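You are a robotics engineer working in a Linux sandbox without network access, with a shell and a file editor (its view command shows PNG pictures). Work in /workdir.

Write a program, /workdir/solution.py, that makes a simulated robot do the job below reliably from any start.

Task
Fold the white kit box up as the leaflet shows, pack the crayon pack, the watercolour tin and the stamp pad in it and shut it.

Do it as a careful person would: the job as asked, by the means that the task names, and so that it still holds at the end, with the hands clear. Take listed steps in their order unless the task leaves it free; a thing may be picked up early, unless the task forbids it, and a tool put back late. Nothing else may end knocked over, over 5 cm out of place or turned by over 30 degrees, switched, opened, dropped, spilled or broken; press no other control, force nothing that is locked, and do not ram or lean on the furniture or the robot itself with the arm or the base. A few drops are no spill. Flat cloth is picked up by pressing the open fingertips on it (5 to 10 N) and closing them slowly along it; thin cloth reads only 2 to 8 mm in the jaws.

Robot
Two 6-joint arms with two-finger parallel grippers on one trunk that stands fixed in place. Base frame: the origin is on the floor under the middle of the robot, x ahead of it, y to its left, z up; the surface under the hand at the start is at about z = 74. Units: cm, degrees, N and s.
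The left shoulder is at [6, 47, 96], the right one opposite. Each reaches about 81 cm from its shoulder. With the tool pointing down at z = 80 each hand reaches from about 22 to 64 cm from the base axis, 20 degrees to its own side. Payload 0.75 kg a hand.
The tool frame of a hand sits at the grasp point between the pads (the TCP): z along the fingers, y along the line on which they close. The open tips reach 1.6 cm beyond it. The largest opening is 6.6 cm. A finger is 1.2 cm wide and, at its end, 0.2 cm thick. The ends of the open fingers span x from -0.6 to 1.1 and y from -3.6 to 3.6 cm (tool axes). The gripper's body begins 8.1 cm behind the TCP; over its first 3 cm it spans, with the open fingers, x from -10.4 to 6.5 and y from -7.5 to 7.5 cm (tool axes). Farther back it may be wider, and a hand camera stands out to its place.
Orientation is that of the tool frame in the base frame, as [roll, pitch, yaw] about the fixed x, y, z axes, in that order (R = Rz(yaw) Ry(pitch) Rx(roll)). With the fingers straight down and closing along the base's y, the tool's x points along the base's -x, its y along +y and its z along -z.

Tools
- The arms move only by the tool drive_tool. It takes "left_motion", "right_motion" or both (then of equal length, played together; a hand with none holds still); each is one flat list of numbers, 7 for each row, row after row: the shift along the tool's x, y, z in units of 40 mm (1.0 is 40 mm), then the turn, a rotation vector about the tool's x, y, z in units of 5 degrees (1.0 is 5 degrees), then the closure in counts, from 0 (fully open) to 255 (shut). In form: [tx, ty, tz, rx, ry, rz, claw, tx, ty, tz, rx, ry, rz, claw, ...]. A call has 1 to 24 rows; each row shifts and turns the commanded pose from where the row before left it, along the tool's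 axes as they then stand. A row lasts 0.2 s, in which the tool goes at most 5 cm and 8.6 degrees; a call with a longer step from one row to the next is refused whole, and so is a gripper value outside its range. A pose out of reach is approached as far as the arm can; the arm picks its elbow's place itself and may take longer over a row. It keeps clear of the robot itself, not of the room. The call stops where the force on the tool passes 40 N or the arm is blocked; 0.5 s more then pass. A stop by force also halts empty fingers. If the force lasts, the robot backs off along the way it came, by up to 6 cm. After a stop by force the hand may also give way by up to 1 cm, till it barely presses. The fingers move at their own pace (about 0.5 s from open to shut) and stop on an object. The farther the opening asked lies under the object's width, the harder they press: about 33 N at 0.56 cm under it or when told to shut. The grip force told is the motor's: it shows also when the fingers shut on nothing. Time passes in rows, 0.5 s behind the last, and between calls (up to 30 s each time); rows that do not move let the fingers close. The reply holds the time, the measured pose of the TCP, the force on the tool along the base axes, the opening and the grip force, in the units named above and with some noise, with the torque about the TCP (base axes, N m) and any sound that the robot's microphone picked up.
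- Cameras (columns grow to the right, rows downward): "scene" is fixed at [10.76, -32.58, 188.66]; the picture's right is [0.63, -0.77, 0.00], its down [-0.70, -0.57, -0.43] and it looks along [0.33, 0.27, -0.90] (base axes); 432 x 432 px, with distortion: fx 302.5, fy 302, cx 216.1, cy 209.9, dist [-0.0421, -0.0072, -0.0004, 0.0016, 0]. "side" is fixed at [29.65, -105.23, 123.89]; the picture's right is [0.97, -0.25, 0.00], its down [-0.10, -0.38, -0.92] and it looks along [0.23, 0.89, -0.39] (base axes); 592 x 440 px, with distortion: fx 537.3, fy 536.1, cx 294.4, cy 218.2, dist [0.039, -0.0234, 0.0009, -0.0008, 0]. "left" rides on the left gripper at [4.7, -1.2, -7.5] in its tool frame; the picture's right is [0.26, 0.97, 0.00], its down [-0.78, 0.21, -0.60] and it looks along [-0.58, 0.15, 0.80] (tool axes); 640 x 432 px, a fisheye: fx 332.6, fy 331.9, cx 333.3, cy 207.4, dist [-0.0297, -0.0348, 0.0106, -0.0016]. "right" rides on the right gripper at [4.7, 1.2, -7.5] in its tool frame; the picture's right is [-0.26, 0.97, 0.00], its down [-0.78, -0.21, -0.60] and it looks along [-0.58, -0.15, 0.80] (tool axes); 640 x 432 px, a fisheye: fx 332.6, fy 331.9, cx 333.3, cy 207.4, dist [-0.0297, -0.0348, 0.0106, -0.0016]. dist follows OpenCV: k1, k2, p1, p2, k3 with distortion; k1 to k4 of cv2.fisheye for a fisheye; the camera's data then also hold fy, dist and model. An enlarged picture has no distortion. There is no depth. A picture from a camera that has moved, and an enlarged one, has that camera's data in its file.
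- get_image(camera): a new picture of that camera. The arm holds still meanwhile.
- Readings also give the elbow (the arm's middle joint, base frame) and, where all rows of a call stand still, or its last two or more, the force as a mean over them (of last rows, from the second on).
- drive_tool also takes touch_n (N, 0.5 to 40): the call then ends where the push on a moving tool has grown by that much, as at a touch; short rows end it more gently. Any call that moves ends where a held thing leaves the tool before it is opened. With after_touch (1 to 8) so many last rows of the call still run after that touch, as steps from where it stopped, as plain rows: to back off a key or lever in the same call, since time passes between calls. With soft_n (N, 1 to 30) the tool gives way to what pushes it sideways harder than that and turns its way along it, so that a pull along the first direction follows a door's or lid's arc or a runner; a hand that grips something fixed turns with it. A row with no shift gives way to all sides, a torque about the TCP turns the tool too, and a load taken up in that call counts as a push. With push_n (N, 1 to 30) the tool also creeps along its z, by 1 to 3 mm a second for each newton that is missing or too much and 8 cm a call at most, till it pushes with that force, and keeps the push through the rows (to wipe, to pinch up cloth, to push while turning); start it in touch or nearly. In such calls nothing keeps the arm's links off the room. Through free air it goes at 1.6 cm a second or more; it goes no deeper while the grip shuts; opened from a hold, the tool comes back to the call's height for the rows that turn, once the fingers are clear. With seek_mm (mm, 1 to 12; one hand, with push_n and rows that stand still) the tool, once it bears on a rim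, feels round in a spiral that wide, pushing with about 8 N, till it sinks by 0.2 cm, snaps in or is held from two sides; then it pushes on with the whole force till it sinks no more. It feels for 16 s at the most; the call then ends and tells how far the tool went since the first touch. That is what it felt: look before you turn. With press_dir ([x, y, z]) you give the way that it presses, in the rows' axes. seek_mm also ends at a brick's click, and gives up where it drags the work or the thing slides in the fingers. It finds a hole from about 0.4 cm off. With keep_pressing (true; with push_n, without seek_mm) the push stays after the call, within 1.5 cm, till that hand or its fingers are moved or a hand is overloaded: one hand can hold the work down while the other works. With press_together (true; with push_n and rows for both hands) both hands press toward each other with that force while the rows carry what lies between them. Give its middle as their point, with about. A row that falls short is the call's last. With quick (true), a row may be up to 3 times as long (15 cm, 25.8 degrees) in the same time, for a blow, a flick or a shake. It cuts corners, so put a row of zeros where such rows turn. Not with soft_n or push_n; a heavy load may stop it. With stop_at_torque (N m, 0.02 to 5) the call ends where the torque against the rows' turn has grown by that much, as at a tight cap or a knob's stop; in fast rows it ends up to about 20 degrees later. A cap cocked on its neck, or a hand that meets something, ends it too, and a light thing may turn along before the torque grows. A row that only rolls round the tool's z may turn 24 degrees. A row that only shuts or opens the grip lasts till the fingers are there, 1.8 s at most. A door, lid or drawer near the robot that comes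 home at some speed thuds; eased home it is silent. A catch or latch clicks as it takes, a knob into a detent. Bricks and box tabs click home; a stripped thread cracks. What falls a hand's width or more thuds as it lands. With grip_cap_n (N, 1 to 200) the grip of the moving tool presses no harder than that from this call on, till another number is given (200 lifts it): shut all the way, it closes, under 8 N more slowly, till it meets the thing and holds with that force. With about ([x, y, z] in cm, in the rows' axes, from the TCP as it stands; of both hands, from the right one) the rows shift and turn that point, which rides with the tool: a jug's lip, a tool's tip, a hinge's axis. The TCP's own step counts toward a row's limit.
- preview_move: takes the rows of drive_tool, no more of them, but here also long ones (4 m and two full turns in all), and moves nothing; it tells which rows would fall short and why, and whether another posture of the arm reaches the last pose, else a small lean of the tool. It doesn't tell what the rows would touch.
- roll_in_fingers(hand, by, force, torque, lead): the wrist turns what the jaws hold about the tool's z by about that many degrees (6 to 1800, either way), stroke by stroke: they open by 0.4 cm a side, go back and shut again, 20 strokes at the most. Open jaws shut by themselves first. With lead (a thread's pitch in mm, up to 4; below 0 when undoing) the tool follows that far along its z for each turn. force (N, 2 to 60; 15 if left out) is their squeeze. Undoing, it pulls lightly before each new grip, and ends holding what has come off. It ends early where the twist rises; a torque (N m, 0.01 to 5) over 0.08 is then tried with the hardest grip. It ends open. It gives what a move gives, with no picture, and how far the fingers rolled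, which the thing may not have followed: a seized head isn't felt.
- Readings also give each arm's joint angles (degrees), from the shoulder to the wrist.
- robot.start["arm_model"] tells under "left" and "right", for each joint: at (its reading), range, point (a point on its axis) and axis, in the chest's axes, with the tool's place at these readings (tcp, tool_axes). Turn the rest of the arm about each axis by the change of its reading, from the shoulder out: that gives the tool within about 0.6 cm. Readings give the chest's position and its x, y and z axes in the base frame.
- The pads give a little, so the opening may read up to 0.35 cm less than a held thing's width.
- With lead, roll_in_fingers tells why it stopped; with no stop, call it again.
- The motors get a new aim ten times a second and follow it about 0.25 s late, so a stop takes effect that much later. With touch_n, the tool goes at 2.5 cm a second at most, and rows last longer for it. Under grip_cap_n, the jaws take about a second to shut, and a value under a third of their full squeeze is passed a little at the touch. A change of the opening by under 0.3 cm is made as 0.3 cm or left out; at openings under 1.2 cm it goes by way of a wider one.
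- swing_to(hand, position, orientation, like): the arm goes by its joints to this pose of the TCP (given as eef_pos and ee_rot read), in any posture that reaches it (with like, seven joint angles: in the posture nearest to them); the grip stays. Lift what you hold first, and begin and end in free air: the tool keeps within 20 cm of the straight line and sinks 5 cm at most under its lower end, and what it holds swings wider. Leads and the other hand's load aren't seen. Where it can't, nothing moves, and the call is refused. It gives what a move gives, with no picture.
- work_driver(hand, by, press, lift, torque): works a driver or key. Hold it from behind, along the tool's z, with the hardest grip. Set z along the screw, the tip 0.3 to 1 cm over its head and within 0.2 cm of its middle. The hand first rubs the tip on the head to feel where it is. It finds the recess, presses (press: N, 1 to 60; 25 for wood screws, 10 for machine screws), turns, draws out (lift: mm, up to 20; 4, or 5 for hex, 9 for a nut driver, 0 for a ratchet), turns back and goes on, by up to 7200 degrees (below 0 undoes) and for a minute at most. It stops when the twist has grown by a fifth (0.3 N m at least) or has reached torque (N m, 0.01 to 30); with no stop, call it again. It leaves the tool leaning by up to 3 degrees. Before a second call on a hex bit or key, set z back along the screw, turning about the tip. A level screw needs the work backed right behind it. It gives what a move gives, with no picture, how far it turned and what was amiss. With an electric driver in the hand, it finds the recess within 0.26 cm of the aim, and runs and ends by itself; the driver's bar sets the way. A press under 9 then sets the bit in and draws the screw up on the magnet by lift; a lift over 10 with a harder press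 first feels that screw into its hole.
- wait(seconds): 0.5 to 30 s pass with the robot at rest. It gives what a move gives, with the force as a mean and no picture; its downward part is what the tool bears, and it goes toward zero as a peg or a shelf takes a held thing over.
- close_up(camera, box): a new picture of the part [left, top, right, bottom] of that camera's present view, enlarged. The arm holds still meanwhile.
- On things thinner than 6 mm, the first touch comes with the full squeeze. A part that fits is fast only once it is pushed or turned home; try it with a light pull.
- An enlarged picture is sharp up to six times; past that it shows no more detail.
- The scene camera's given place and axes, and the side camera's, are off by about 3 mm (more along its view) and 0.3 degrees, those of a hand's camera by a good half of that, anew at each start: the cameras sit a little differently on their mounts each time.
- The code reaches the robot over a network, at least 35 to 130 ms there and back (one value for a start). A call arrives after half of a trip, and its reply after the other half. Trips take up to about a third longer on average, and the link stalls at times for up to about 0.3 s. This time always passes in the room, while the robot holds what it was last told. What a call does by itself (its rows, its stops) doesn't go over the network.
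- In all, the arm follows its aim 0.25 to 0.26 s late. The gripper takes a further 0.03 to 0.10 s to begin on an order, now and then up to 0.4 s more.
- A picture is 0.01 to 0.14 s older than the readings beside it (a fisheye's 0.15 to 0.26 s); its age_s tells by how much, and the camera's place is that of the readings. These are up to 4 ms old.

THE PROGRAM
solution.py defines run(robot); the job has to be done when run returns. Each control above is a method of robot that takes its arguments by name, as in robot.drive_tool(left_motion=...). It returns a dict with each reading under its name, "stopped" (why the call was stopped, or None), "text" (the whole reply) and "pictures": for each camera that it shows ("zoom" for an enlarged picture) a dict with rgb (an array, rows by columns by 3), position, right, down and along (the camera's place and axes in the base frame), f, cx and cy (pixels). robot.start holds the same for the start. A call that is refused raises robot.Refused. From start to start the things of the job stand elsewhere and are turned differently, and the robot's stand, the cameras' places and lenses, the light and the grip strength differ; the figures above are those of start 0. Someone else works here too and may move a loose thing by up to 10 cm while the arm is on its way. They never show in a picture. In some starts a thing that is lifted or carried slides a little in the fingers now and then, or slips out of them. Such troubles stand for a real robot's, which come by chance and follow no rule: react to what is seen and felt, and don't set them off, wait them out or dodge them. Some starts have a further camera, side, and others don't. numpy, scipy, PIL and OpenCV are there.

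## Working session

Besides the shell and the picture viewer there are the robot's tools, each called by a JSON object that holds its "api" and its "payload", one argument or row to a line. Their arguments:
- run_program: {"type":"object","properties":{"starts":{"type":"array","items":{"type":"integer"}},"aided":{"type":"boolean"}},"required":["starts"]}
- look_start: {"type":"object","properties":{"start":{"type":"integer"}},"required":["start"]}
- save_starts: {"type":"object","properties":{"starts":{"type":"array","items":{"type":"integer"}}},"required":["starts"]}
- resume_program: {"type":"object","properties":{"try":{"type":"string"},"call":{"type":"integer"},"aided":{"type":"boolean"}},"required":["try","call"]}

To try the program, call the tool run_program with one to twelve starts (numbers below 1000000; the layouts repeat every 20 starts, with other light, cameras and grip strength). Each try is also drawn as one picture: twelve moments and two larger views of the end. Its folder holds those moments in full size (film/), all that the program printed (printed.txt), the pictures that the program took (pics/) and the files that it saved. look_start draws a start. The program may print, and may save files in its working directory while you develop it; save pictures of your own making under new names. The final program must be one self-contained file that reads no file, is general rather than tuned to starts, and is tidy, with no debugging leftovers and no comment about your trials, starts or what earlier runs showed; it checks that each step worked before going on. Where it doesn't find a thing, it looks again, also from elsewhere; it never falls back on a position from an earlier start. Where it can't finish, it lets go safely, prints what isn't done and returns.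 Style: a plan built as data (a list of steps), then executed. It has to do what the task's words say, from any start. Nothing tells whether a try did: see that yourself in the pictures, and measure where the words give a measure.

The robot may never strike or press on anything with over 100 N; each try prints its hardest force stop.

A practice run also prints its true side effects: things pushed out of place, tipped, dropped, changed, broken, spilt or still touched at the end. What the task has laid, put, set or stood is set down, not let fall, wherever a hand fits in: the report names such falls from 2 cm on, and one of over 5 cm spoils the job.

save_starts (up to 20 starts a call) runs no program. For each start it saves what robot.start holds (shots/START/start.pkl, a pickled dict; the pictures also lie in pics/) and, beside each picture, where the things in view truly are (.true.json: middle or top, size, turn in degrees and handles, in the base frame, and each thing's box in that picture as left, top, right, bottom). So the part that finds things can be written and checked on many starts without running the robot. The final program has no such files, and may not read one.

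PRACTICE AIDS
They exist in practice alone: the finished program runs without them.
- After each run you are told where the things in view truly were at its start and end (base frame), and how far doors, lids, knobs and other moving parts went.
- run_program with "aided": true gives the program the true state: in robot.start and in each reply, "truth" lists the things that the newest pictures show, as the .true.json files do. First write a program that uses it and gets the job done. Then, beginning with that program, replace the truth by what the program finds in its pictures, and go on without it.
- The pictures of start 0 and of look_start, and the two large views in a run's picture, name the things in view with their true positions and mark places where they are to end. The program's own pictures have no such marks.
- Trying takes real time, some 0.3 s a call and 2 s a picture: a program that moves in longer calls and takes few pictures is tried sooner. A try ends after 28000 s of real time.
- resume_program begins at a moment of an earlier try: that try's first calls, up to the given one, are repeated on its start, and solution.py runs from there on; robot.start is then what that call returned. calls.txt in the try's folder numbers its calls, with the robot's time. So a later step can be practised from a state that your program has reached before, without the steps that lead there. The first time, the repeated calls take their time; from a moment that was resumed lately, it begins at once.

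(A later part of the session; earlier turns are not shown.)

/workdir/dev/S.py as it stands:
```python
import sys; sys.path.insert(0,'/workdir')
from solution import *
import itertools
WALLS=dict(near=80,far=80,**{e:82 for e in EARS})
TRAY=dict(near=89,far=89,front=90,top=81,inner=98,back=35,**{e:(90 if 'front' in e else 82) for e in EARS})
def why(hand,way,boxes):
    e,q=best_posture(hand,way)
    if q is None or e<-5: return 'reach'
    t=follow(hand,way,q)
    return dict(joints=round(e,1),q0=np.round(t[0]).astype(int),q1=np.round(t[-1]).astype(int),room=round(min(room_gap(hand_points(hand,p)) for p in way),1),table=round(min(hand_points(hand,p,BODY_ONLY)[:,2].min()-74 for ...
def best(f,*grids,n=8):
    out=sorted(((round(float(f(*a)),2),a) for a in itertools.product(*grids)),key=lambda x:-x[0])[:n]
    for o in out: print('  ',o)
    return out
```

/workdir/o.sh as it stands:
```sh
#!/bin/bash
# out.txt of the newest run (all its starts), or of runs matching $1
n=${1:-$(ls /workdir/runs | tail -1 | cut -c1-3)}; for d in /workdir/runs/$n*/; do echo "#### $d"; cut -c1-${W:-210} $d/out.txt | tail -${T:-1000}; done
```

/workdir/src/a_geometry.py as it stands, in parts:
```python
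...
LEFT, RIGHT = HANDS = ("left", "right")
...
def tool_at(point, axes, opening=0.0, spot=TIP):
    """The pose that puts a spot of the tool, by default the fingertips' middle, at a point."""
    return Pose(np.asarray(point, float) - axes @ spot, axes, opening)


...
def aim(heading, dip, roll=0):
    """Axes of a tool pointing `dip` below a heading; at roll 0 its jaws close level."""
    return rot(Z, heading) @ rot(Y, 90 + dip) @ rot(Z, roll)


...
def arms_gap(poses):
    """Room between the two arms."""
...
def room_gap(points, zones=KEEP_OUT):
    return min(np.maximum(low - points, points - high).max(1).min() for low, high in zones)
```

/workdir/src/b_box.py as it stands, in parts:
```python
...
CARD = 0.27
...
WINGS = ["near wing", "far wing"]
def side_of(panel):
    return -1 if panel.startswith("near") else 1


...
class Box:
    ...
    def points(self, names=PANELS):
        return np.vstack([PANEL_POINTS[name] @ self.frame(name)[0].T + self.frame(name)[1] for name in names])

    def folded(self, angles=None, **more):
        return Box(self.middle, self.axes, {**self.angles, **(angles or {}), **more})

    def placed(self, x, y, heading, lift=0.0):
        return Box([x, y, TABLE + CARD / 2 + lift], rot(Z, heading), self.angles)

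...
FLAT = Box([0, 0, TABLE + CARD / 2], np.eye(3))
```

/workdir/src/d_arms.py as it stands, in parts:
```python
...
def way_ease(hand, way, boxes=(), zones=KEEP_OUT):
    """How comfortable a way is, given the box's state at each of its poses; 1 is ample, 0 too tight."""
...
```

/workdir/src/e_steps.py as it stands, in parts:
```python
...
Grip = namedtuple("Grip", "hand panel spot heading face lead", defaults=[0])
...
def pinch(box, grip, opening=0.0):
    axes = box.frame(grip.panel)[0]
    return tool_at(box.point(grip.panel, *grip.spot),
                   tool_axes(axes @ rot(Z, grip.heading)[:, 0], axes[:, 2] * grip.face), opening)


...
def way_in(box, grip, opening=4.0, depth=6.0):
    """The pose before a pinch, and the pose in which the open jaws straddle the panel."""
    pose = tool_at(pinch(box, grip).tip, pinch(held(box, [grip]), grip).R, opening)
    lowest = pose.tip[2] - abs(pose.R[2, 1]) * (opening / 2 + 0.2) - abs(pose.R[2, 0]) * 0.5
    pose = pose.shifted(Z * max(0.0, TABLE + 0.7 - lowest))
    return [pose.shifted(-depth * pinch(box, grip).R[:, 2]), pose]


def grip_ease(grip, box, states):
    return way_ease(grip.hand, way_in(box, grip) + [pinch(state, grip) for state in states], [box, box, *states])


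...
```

```bash
cd /workdir; ./o.sh
```

```text
#### /workdir/runs/076_start4/
[577] 749s approach: [41.8  5.  74.1] th 3 up [-0. -0.] front=90 top=78 inner=101 back=10 lid=7 flap=64 near=89 NFE=90 NBE=69 NW=102 far=89 FFE=90 FBE=81 FW=102
[586] 760s approach: [41.8  4.9 75.4] th 3 up [-0.  9.] lid=0 | L [ -0.2 -16.5   1.8] e[-0.2 -0.2  0. ] F[  9 -12  19] w0.0
[594] 770s extra: [41.8  4.9 75.4] th 3 up [-0.  9.] flap=172 | L [ -0.2 -16.5   1.8] e[-0.2 -0.1  0. ] F[ 6 -7 18] w0.0 | R [  0.6 -25.8   4.1] e[ 0.6 -0.3  0. ] F[ 8  0 10] w0.0
[599] 779s extra: [41.8  5.1 74.1] th 3 up [ 0. -0.] lid=7 flap=102
== mark flapflat call 599 t 779
[603] 784s approach: [41.8  5.1 74.1] th 3 up [-0. -0.] 
[613] 793s approach: [41.8  5.1 74.1] th 3 up [0. 0.]  | L [-0.1  8.2  5.3] e[-0.   0.3  0. ] F[-5  7 22] w0.0
[622] 805s extra: [41.9  5.  74.2] th 3 up [-0. -0.] back=69 lid=67 NBE=145 NW=115 FW=114 | L [-0.1  8.3  5.3] e[-0.   0.3 -0. ] F[-3  4 18] w0.0 | R [ 0.  -2.6 13.7] e[ 0.2 -0.1 -0.3] F[-7 -8  3] w0.0
[627] 807s extra: [41.9  5.  74.1] th 3 up [-0.  0.] back=77 lid=78 NBE=159 NW=118 FW=117 | L [-0.1  8.3  5.3] e[-0.   0.3 -0. ] F[-3  4 19] w0.0 | R [-0.   0.5 11. ] e[ 0.1  0.1 -0.4] F[-5 -6  2] w0.0
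[632] 809s extra: [41.9  5.  74.1] th 3 up [-0.  0.] back=82 lid=82 NW=114 FW=113 | L [-0.1  8.3  5.3] e[-0.   0.3 -0. ] F[-2  5 19] w0.0 | R [-0.1  1.7  9.5] e[ 0.   0.1 -0.3] F[-8 -7  2] w0.0
[637] 811s extra: [41.9  5.  74.1] th 3 up [-0.  0.] lid=89 NW=109 FW=109 | L [-0.1  8.3  5.3] e[-0.   0.3 -0. ] F[-2  4 20] w0.0 | R [-0.1  2.2  7.9] e[ 0.   0.1 -0.2] F[-6 -8  5] w0.0
[642] 813s extra: [41.9  5.  74.1] th 3 up [-0.  0.] NW=118 FW=118 | L [-0.1  8.3  5.3] e[-0.   0.3 -0. ] F[-2  4 19] w0.0 | R [-0.   2.5  7.3] e[0.1 0.1 0.4] F[ -8 -10   8] w0.0
[649] 817s extra: [41.9  5.1 74.1] th 3 up [-0.  0.]  | L [0.  8.7 2.9] e[ 0.   0.1 -0.1] F[-5  2  4] w0.0 | R [0.  2.6 7.2] e[0.1 0.3 0.2] F[-5 -6  6] w0.0
[656] 822s extra: [41.8  5.  74.1] th 3 up [-0.  0.] lid=93 NW=135 FW=135 | L [0.2 8.6 2.8] e[ 0.1 -0.  -0.2] F[-3  3  3] w0.0 | R [0.2 2.9 6.6] e[ 0.1  0.1 -0.3] F[ 8  8 11] w0.0
clicks 2
[663] 830s extra: [41.9  5.2 74.1] th 3 up [0. 0.] top=75 inner=104 NW=144 FW=144 | L [0.2 8.4 2.8] e[ 0.2  0.  -0.2] F[-3  2  3] w0.0 | R [0.4 3.8 6.4] e[ 0.4 -0.3 -0.2] F[ 2 -2 20] w0.0
clicks 2
== mark pressed call 663 t 830
[667] 833s extra: [41.9  5.5 74.1] th 3 up [-0. -0.] lid=77 NW=108 FBE=161 FW=108
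[675] 858s extra: [42.3  2.  74.1] th 3 up [-0.  0.] back=49 lid=57 NBE=104 NW=102
END [42.3  2.  74.1] th 3 up [-0.  0.] front=90 top=74 inner=105 back=49 lid=57 flap=101 near=88 NFE=90 NBE=104 NW=102 far=88 FFE=90 FBE=161 FW=108 real 187
```

```bash
cd /workdir
cat > tmp/s7.py <<'E'
import sys; sys.path.insert(0,'/workdir/dev')
from S import *
B=FLAT.folded(TRAY,back=10,lid=7,flap=64).folded(dict.fromkeys(WINGS,95))
def up(wing,h,face,x,y,th,last,show=False):
    s=side_of(wing); b=B.placed(x,y,th); g=Grip(RIGHT,wing,(12*s,-24.5),90+s*(90-h),face)
    st=[b.folded(back=a,lid=l) for a,l in ((10,40),(10,70),(40,45),(70,20),last)]
    if show: print('     ',why(RIGHT,way_in(b,g)+[pinch(s,g) for s in st],[b,b]+st))
    best_l=max(min(way_ease(LEFT,[p],[b]),min((arms_gap({LEFT:p,RIGHT:pinch(s,g)})-1.5)/1.5 for s in st[1:])) for p in [tool_at(b(-3*s,-1,CARD),aim(th-90+t,52,r)) for t in (0,25,-25) for r in (0,90,-90)])
    if show: print('     left',round(best_l,2))
    return min(grip_ease(g,b,st),min(room_gap(s.points()) for s in [b]+st[::2])/1.5,best_l)
for last in ((85,10),(85,35)):
  print(last)
  for e,a in best(up,WINGS[:1],(55,65),(1,-1),(37,42),(-3,5),(0,15,30),(last,),n=8)[:2]: up(*a,show=True)
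E
time python3 tmp/s7.py
```

```text
(85, 10)
   (-0.51, ('near wing', 55, 1, 37, -3, 0, (85, 10)))
   (-0.51, ('near wing', 55, 1, 37, -3, 15, (85, 10)))
   (-0.51, ('near wing', 55, 1, 37, -3, 30, (85, 10)))
   (-0.51, ('near wing', 55, 1, 37, 5, 30, (85, 10)))
   (-0.51, ('near wing', 55, 1, 42, -3, 15, (85, 10)))
   (-0.51, ('near wing', 55, 1, 42, -3, 30, (85, 10)))
   (-0.51, ('near wing', 55, -1, 37, -3, 0, (85, 10)))
   (-0.51, ('near wing', 55, -1, 37, -3, 15, (85, 10)))
      {'joints': np.float64(0.2), 'q0': array([  9,  -1, 143,  54,  50,  62]), 'q1': array([ 66,  55,  38, -15, 124, 157]), 'room': np.float64(3.3), 'table': np.float64(8.9), 'box': np.float64(2.5)}
     left -0.51
      {'joints': np.float64(1.3), 'q0': array([  5,  14, 120,  42,  64,  58]), 'q1': array([ 67,  45,  56, -22, 112, 145]), 'room': np.float64(9.0), 'table': np.float64(8.9), 'box': np.float64(2.5)}
     left -0.51
(85, 35)
   (-0.74, ('near wing', 65, 1, 37, -3, 30, (85, 35)))
   (-0.74, ('near wing', 65, 1, 42, -3, 30, (85, 35)))
   (-0.75, ('near wing', 55, 1, 37, -3, 30, (85, 35)))
   (-0.75, ('near wing', 55, 1, 42, -3, 30, (85, 35)))
   (-0.75, ('near wing', 65, -1, 37, -3, 30, (85, 35)))
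   (-0.75, ('near wing', 65, -1, 42, -3, 30, (85, 35)))
   (-0.76, ('near wing', 55, -1, 37, -3, 30, (85, 35)))
   (-0.76, ('near wing', 55, -1, 42, -3, 30, (85, 35)))
      {'joints': np.float64(1.1), 'q0': array([ 3, 35, 91, 40, 85, 51]), 'q1': array([ 74,  55,  50, -38, 115, 136]), 'room': np.float64(6.0), 'table': np.float64(6.1), 'box': np.float64(2.3)}
     left -0.74
      {'joints': np.float64(1.0), 'q0': array([ 3, 43, 75, 40, 91, 56]), 'q1': array([ 69,  60,  40, -42, 116, 129]), 'room': np.float64(2.1), 'table': np.float64(6.1), 'box': np.float64(2.3)}
     left -0.74
real	0m5.885s
user	0m5.490s
sys	0m0.163s
```

```bash
cd /workdir; cat > tmp/s8.py <<'E'
import sys; sys.path.insert(0,'/workdir/dev')
from S import *
B=FLAT.folded(TRAY,back=10,lid=7,flap=64).folded(dict.fromkeys(WINGS,95))
def up(h,face,x,y,th,last,show=False):
    b=B.placed(x,y,th); g=Grip(RIGHT,'flap',(-5.3,-31.3),h,face)
    st=[b.folded(back=a,lid=l) for a,l in ((10,40),(10,70),(40,45),(70,20),(86,10),last)]
    if show: print('     ',why(RIGHT,way_in(b,g,3)+[pinch(s,g) for s in st],[b,b]+st))
    e=grip_ease(g,b,st)
    if e<0: return e-1
    ls=[(min(1,way_ease(LEFT,[p],[b]),min((arms_gap({LEFT:p,RIGHT:pinch(s,g)})-1.5)/1.5 for s in st[1:])),t,r) for t in (0,20,-20) for r in (0,90,-90) for p in [tool_at(b(0,-1,CARD),aim(th-90+t,52,r))]]
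    if show: print('     left',sorted(ls)[-3:])
    return min(e,min(room_gap(s.points()) for s in [b]+st[::2])/1.5,max(ls)[0])
for last in ((86,12),(86,40)):
  print(last)
  for e,a in best(up,(25,35,45),(1,-1),(40,44),(-3,4),(0,15,30),(last,),n=10)[:2]: up(*a,show=True)
E
time python3 tmp/s8.py
```

```text
(86, 12)
   (-0.51, (25, 1, 40, -3, 15, (86, 12)))
   (-0.51, (25, 1, 40, -3, 30, (86, 12)))
   (-0.51, (25, 1, 40, 4, 15, (86, 12)))
   (-0.51, (25, 1, 40, 4, 30, (86, 12)))
   (-0.51, (25, 1, 44, -3, 0, (86, 12)))
   (-0.51, (25, 1, 44, -3, 15, (86, 12)))
   (-0.51, (25, 1, 44, 4, 0, (86, 12)))
   (-0.51, (25, 1, 44, 4, 15, (86, 12)))
   (-0.51, (25, -1, 40, -3, 15, (86, 12)))
   (-0.51, (25, -1, 40, 4, 15, (86, 12)))
      {'joints': np.float64(1.0), 'q0': array([ 29,  13, 163,  10, -62,   9]), 'q1': array([  78,   32,  100,   94,  -83, -122]), 'room': np.float64(4.9), 'table': np.float64(6.3), 'box': np.float64(5.6)}
     left [(np.float64(-0.8048767274678807), 0, 90), (np.float64(-0.7179489991338426), -20, 0), (np.float64(-0.5073645363745691), 0, 0)]
      {'joints': np.float64(1.0), 'q0': array([  7,  18, 146, -32, -52,  19]), 'q1': array([  74,   24,  115,   78,  -70, -114]), 'room': np.float64(6.3), 'table': np.float64(6.3), 'box': np.float64(5.6)}
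     left [(np.float64(-0.8048767274678825), 0, -90), (np.float64(-0.7179489991338408), -20, 0), (np.float64(-0.5073645363745709), 0, 0)]
(86, 40)
   (-0.51, (25, 1, 40, -3, 15, (86, 40)))
   (-0.51, (25, 1, 40, -3, 30, (86, 40)))
   (-0.51, (25, 1, 40, 4, 15, (86, 40)))
   (-0.51, (25, 1, 40, 4, 30, (86, 40)))
   (-0.51, (25, 1, 44, -3, 15, (86, 40)))
   (-0.51, (25, -1, 40, -3, 15, (86, 40)))
   (-0.51, (25, -1, 40, 4, 15, (86, 40)))
   (-0.51, (25, -1, 44, 4, 15, (86, 40)))
   (-0.51, (35, 1, 40, -3, 15, (86, 40)))
   (-0.51, (35, 1, 40, -3, 30, (86, 40)))
      {'joints': np.float64(0.8), 'q0': array([ 29,  13, 163,  10, -62,   9]), 'q1': array([  82,   52,   79,   88,  -94, -148]), 'room': np.float64(2.8), 'table': np.float64(6.3), 'box': np.float64(3.3)}
     left [(np.float64(-0.8048767274678807), 0, -90), (np.float64(-0.7179489991338426), -20, 0), (np.float64(-0.5073645363745691), 0, 0)]
      {'joints': np.float64(1.0), 'q0': array([  7,  18, 146, -32, -52,  19]), 'q1': array([  81,   43,  100,   76,  -85, -134]), 'room': np.float64(2.8), 'table': np.float64(6.3), 'box': np.float64(3.3)}
     left [(np.float64(-0.8048767274678825), 0, -90), (np.float64(-0.7179489991338408), -20, 0), (np.float64(-0.5073645363745709), 0, 0)]
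real	0m4.922s
user	0m4.564s
sys	0m0.131s
```

```bash
cd /workdir; ls; wc -l src/*.py dev/*.py
```

```text
build.sh
dev
m.sh
o.sh
pics
runs
shots
solution.py
src
start0
tmp
v.sh
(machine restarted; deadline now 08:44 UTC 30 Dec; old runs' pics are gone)
Run 064: Nw pinch-fold 117 -> 66; nutcracker 152 -> rest only 69 (!).
Run 065: after restart the open-loop replay DIVERGED (no latch); old resume points useless. Replay of 350 calls took 15 min real.
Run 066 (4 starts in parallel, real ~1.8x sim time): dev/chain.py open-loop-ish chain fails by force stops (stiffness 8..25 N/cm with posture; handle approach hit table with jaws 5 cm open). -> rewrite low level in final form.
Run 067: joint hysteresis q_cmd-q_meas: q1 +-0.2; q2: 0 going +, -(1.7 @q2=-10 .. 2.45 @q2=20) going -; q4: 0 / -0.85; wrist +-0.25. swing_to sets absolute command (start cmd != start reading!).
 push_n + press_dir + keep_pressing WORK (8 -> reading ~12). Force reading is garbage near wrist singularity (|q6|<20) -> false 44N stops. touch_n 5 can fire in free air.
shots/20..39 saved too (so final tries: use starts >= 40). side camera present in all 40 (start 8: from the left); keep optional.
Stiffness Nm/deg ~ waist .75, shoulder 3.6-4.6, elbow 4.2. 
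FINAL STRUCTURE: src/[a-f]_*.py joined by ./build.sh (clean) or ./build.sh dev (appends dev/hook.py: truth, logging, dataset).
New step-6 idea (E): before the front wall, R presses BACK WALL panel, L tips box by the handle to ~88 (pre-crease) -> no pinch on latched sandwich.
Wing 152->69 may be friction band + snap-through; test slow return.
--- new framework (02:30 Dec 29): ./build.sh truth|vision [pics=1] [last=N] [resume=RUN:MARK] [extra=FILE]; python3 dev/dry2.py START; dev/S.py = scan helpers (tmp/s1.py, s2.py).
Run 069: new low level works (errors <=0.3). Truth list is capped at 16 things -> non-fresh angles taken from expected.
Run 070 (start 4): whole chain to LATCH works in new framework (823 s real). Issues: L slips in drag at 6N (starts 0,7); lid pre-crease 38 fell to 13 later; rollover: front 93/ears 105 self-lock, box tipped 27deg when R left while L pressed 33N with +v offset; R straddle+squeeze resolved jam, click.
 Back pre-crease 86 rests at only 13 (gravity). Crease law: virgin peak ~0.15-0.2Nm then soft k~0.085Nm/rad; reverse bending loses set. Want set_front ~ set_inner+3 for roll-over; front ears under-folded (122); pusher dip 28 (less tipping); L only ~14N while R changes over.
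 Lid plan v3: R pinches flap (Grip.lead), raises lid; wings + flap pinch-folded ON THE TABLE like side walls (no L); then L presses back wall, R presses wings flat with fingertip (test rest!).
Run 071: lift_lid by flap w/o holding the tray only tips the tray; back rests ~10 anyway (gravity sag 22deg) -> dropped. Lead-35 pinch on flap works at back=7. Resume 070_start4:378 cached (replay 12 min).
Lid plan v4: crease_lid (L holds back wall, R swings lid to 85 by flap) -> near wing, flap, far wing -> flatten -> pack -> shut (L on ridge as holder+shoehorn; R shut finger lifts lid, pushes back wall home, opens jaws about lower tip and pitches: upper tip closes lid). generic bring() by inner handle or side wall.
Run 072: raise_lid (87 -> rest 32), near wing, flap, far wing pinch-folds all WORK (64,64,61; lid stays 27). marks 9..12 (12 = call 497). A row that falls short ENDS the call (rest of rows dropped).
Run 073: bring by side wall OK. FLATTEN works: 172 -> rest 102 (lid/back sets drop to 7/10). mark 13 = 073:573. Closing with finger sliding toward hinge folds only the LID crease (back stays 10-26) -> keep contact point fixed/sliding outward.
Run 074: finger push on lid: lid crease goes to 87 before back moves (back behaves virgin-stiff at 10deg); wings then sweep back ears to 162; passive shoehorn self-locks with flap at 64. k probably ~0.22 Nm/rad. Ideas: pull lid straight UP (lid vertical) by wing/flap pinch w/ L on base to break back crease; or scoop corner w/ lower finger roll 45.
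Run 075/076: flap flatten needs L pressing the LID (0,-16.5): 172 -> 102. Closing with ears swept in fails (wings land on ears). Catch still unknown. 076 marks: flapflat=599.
   222 src/a_geometry.py
   119 src/b_box.py
     0 src/c_vision.py
   259 src/d_arms.py
   453 src/e_steps.py
    84 src/f_plan.py
    14 dev/S.py
    82 dev/box.py
    41 dev/chain.py
   266 dev/ctl.py
    33 dev/dry.py
    46 dev/dry2.py
    23 dev/fitk.py
    75 dev/geo.py
   177 dev/hook.py
    21 dev/lib0.py
    51 dev/lid.py
    15 dev/mont.py
    53 dev/opt.py
    14 dev/rect.py
    39 dev/scan.py
   131 dev/steps.py
  2218 total
```

```bash
cd /workdir; cat src/a_geometry.py src/b_box.py
```

```text
"""Fold the kit box, pack the three goods in it and shut it.

Lengths are in cm, angles in degrees, forces in N. The file holds, in this order: the geometry
of the robot and of the box, the vision, the arm control, the steps and the plan.
"""
import itertools
import re
from collections import namedtuple
from functools import lru_cache

import cv2
import numpy as np
from scipy.spatial import ConvexHull
from scipy.spatial.transform import Rotation


class Setback(Exception):
    """A step did not go as planned; the hands let go and it is tried afresh."""


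# ---------------------------------------------------------------- basic geometry

X, Y, Z = np.eye(3)
TABLE = 74.0
LEFT, RIGHT = HANDS = ("left", "right")


def unit(vector):
    return np.asarray(vector, float) / np.linalg.norm(vector)


def from_rotvec(radians):
    return cv2.Rodrigues(np.asarray(radians, float))[0]


def to_rotvec(matrix):
    return Rotation.from_matrix(matrix).as_rotvec()


def rot(axis, degrees):
    return from_rotvec(unit(axis) * np.radians(degrees))


def wrap(degrees):
    return (degrees + 180) % 360 - 180


def angle_between(first, second):
    return np.degrees(np.linalg.norm(to_rotvec(first.T @ second)))


def corners(xs, ys, zs):
    return np.array(list(itertools.product(xs, ys, zs)), float)


def along(start, end, spacing):
    """Points from start to end, both included, at most `spacing` apart."""
    return np.linspace(start, end, int(np.linalg.norm(np.subtract(end, start)) / spacing) + 2)


# ---------------------------------------------------------------- the robot

OPEN = 6.6
TIP = np.array([0.3, 0.0, 1.6])
SHOULDER = {LEFT: np.array([6.0, 47.0, 96.0]), RIGHT: np.array([6.0, -47.0, 96.0])}
MIRROR = {LEFT: -1, RIGHT: 1}
UPPER_ARM, ELBOW_BEND, FOREARM, HAND = 30.594, 11.31, 30.0, 20.0
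JOINT_MIN = np.array([-175, -104, 2, -175, -105, -175])
JOINT_MAX = np.array([175, 70, 178, 175, 126, 175])
FINGER = np.vstack([corners([-0.2, 0.85], [0, 0.2], [1.6]), corners([-2.6, 1.9], [0, 1.9], [-3.2]),
                    corners([3.1], [0.4, 2.7], [-5.0, -6.5]), corners([-3.7], [0, 2.7], [-6.5, -8.2]),
                    corners([1.5], [0, 2.7], [-8.2])])


class Pose(namedtuple("Pose", "p R opening")):
    """Place and axes of a tool, and the opening of its jaws."""

    @property
    def tip(self):
        return self.p + self.R @ TIP

    def shifted(self, by):
        return self._replace(p=self.p + by)

    def backed(self, distance):
        return self.shifted(-distance * self.R[:, 2])

    def opened(self, opening):
        return self._replace(opening=opening)

    def toward(self, other, share):
        turn = from_rotvec(to_rotvec(self.R.T @ other.R) * share)
        return Pose(self.p + (other.p - self.p) * share, self.R @ turn,
                    self.opening + (other.opening - self.opening) * share)


def tool_at(point, axes, opening=0.0, spot=TIP):
    """The pose that puts a spot of the tool, by default the fingertips' middle, at a point."""
    return Pose(np.asarray(point, float) - axes @ spot, axes, opening)


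def tool_axes(pointing, closing):
    z = unit(pointing)
    y = unit(closing - z * (closing @ z))
    return np.column_stack([np.cross(y, z), y, z])


def aim(heading, dip, roll=0):
    """Axes of a tool pointing `dip` below a heading; at roll 0 its jaws close level."""
    return rot(Z, heading) @ rot(Y, 90 + dip) @ rot(Z, roll)


def forward(hand, q):
    """TCP, tool axes, wrist and elbow at the six joint angles q."""
    sign = MIRROR[hand]
    waist = rot(Z, sign * q[0])
    elbow = SHOULDER[hand] + waist @ rot(Y, q[1] + ELBOW_BEND)[:, 2] * UPPER_ARM
    forearm = waist @ rot(Y, q[1] + q[2])
    wrist = elbow + forearm[:, 2] * FOREARM
    axes = forearm @ rot(Z, sign * q[3]) @ rot(Y, q[4]) @ rot(Z, sign * q[5])
    return wrist + axes[:, 2] * HAND, axes, wrist, elbow


def postures(hand, pose):
    """The two sets of joint angles that give a pose (none beyond reach), limits not heeded."""
    sign = MIRROR[hand]
    wrist = pose.p - pose.R[:, 2] * HAND - SHOULDER[hand]
    cosine = (wrist @ wrist - UPPER_ARM ** 2 - FOREARM ** 2) / (2 * UPPER_ARM * FOREARM)
    if cosine > 1:
        return []
    bend = np.arccos(cosine)
    lean = (np.arctan2(np.hypot(wrist[0], wrist[1]), wrist[2])
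            - np.arctan2(FOREARM * np.sin(bend), UPPER_ARM + FOREARM * np.cos(bend)))
    heading, lean, bend = np.degrees([np.arctan2(wrist[1], wrist[0]), lean, bend])
    m = (rot(Z, heading) @ rot(Y, lean + bend)).T @ pose.R
    roll, pitch, spin = np.degrees([np.arctan2(m[1, 2], m[0, 2]), np.arccos(np.clip(m[2, 2], -1, 1)),
                                    np.arctan2(m[2, 1], -m[2, 0])])
    arm = [sign * heading, lean - ELBOW_BEND, bend + ELBOW_BEND]
    return [np.array(arm + [sign * roll, pitch, sign * spin]),
            np.array(arm + [wrap(sign * roll + 180), -pitch, wrap(sign * spin + 180)])]


def follow(hand, way, q):
    """Joint angles along a way that is begun near q, or None where it is out of reach."""
    track = []
    for pose in way:
        choices = [q + wrap(choice - q) for choice in postures(hand, pose) if choice[4] * q[4] > 0]
        if not choices:
            return None
        q = choices[0]
        track.append(q)
    return np.array(track)


def jacobian(hand, q):
    """Metres that the TCP goes for each radian of each joint."""
    here = forward(hand, q)[0]
    return np.column_stack([forward(hand, q + step)[0] - here for step in np.eye(6) * 0.01]) / np.radians(1)


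Solid = namedtuple("Solid", "planes points")


def solid(vertices):
    hull = ConvexHull(vertices)
    edges = {tuple(sorted(pair)) for face in hull.simplices for pair in itertools.combinations(face, 2)}
    points = np.vstack([along(vertices[a], vertices[b], 1.2) for a, b in edges])
    return Solid(np.unique(hull.equations.round(4), axis=0), np.unique(points.round(1), axis=0))


@lru_cache(maxsize=None)
def hand_solids(hand, opening):
    """Convex parts of a hand in its tool frame: the two fingers, then the body and the cameras."""
    finger = FINGER + [0, opening / 2, 0]
    camera = 1.2 * MIRROR[hand]
    return [solid(part) for part in (
        finger, finger * [1, -1, 1],
        corners([-3.2, 1.6], [-7.5, 7.5], [-7.2, -10.6]),
        corners([-3.2, 3.2], [-3.0, 3.0], [-10.6, -23.0]),
        corners([-11.2, -6.3], [-2.2, 2.2], [-9.8, -14.0]),
        corners([3.9, 6.4], [camera - 1.1, camera + 1.1], [-7.2, -9.6]))]


WHOLE_HAND, BODY_ONLY = slice(None), slice(2, None)


def hand_points(hand, pose, parts=WHOLE_HAND):
    solids = hand_solids(hand, round(pose.opening * 4) / 4)[parts]
    return np.vstack([part.points for part in solids]) @ pose.R.T + pose.p


def hand_gap(hand, pose, points, parts=WHOLE_HAND):
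    """About how far the nearest of some points is from a hand; negative inside it."""
    local = (points - pose.p) @ pose.R
    return min((local @ part.planes[:, :3].T + part.planes[:, 3]).max(1).min()
               for part in hand_solids(hand, round(pose.opening * 4) / 4)[parts])


def forearm_points(hand, pose):
    choices = postures(hand, pose)
    return along(*forward(hand, choices[0])[2:], 3.0) if choices else pose.p[None]


def arms_gap(poses):
    """Room between the two arms."""
    gaps = []
    for hand, other in (HANDS, HANDS[::-1]):
        gaps.append(hand_gap(hand, poses[hand], hand_points(other, poses[other])))
        gaps.append(hand_gap(hand, poses[hand], forearm_points(other, poses[other])) - 3.0)
    return min(gaps)


# Lower and upper corners of the space that hands and box stay out of: the robot's stand, and
# the back and the left end of the table, where other things are kept.
STAND = ([-40, -70, 81.5], [18, 70, 83.3])
BACK_OF_TABLE = [([64, -18, 70], [95, 22, 85]), ([64, -60, 70], [95, -17, 98])]
LEFT_END = ([26, 21, 70], [66, 45, 76.6])
KEEP_OUT = [STAND, *BACK_OF_TABLE, LEFT_END]


def room_gap(points, zones=KEEP_OUT):
    return min(np.maximum(low - points, points - high).max(1).min() for low, high in zones)


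# ---------------------------------------------------------------- the box
# The flat blank has axes u and v: the base lies at the origin, the front wall toward +v, the lid
# toward -v, the "near" side toward -u. Every other panel hangs on its parent by a crease.

CARD = 0.27
Panel = namedtuple("Panel", "parent pivot axis outline")


def mirrored(half):
    return half + [(-u, v) for u, v in half[::-1]]


def blank_panels():
    panels = {
        "base": Panel(None, (0, 0), (1, 0), mirrored([(9.4, -8.15), (9.4, 8.15)])),
        "front": Panel("base", (0, 8.15), (1, 0), mirrored([(9.4, 8.15), (9.4, 13.46)])),
        "top": Panel("front", (0, 13.46), (1, 0), mirrored([(9.1, 13.46), (9.1, 14.12)])),
        "inner": Panel("top", (0, 14.12), (1, 0), mirrored([(9.1, 14.12), (8.9, 19.1)])),
        "back": Panel("base", (0, -8.15), (-1, 0), mirrored([(9.3, -8.15), (9.3, -13.47)])),
        "lid": Panel("back", (0, -13.47), (-1, 0), mirrored([(8.95, -13.47), (8.95, -28.75)])),
        "flap": Panel("lid", (0, -28.75), (-1, 0), mirrored([(8.6, -28.75), (7.3, -33.4)]))}
    side = [(9.4, -7.85), (14.72, -7.85), (14.72, 7.85), (9.4, 7.85)]
    ear = [(9.65, 7.82), (14.6, 7.82), (14.6, 11.7), (13.5, 13.7), (9.65, 13.7)]
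    wing = [(8.95, -14.1), (11.6, -15.6), (13.55, -19.0), (13.55, -26.5), (8.95, -28.1)]
    for name, s in (("near", -1), ("far", 1)):
        panels[name] = Panel("base", (9.4 * s, 0), (0, -s), [(u * s, v) for u, v in side])
        for end, t in (("front", 1), ("back", -1)):
            panels[f"{name} {end} ear"] = Panel(name, (0, 7.82 * t), (t, 0), [(u * s, v * t) for u, v in ear])
        panels[f"{name} wing"] = Panel("lid", (8.95 * s, 0), (0, -s), [(u * s, v) for u, v in wing])
    return panels


PANELS = blank_panels()
CREASES = list(PANELS)[1:]
EARS = [name for name in PANELS if name.endswith(" ear")]
WINGS = ["near wing", "far wing"]


def side_of(panel):
    return -1 if panel.startswith("near") else 1


def spread_over(outline):
    """Points on the border and over the face of a flat outline."""
    ring = np.array(outline, np.float32)
    points = [p for a, b in zip(ring, np.roll(ring, -1, 0)) for p in along(a, b, 1.0)[:-1]]
    grid = itertools.product(*(np.arange(low + 0.9, high, 1.8) for low, high in zip(ring.min(0), ring.max(0))))
    points += [p for p in grid if cv2.pointPolygonTest(ring, (float(p[0]), float(p[1])), False) > 0]
    return np.array([(u, v, 0.0) for u, v in points])


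PANEL_POINTS = {name: spread_over(panel.outline) for name, panel in PANELS.items()}


class Box:
    """A state of the box: middle and axes of its base, and the angle of every crease."""

    def __init__(self, middle, axes, angles=None):
        self.middle, self.axes = np.array(middle, float), axes
        self.angles = {**dict.fromkeys(CREASES, 0.0), **(angles or {})}
        self.frames = {"base": (axes, self.middle)}

    def __call__(self, u, v, z=0.0):
        return self.point("base", u, v, z)

    @property
    def heading(self):
        return np.degrees(np.arctan2(self.axes[1, 0], self.axes[0, 0]))

    @property
    def place(self):
        return self.middle[0], self.middle[1], self.heading

    def frame(self, name):
        """Axes and origin that take flat coordinates on a panel into the room."""
        if name not in self.frames:
            panel = PANELS[name]
            axes, origin = self.frame(panel.parent)
            turn, pivot = rot([*panel.axis, 0], self.angles[name]), np.array([*panel.pivot, 0.0])
            self.frames[name] = axes @ turn, origin + axes @ (pivot - turn @ pivot)
        return self.frames[name]

    def point(self, name, u, v, z=0.0):
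        axes, origin = self.frame(name)
        return origin + axes @ [u, v, z]

    def local(self, point, name="base"):
        axes, origin = self.frame(name)
        return (point - origin) @ axes

    def direction(self, u, v, z=0.0):
        return self.axes @ [u, v, z]

    def points(self, names=PANELS):
        return np.vstack([PANEL_POINTS[name] @ self.frame(name)[0].T + self.frame(name)[1] for name in names])

    def folded(self, angles=None, **more):
        return Box(self.middle, self.axes, {**self.angles, **(angles or {}), **more})

    def placed(self, x, y, heading, lift=0.0):
        return Box([x, y, TABLE + CARD / 2 + lift], rot(Z, heading), self.angles)

    def turned(self, axis, degrees, about):
        turn = rot(axis, degrees)
        return Box(about + turn @ (self.middle - about), turn @ self.axes, self.angles)

    def toward(self, other, share):
        turn = from_rotvec(to_rotvec(other.axes @ self.axes.T) * share)
        return Box(self.middle + (other.middle - self.middle) * share, turn @ self.axes,
                   {name: angle + (other.angles[name] - angle) * share for name, angle in self.angles.items()})

    def until(self, other, count):
        """The states that lead from this one to another."""
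        return [self.toward(other, (i + 1) / count) for i in range(count)]


FLAT = Box([0, 0, TABLE + CARD / 2], np.eye(3))
```

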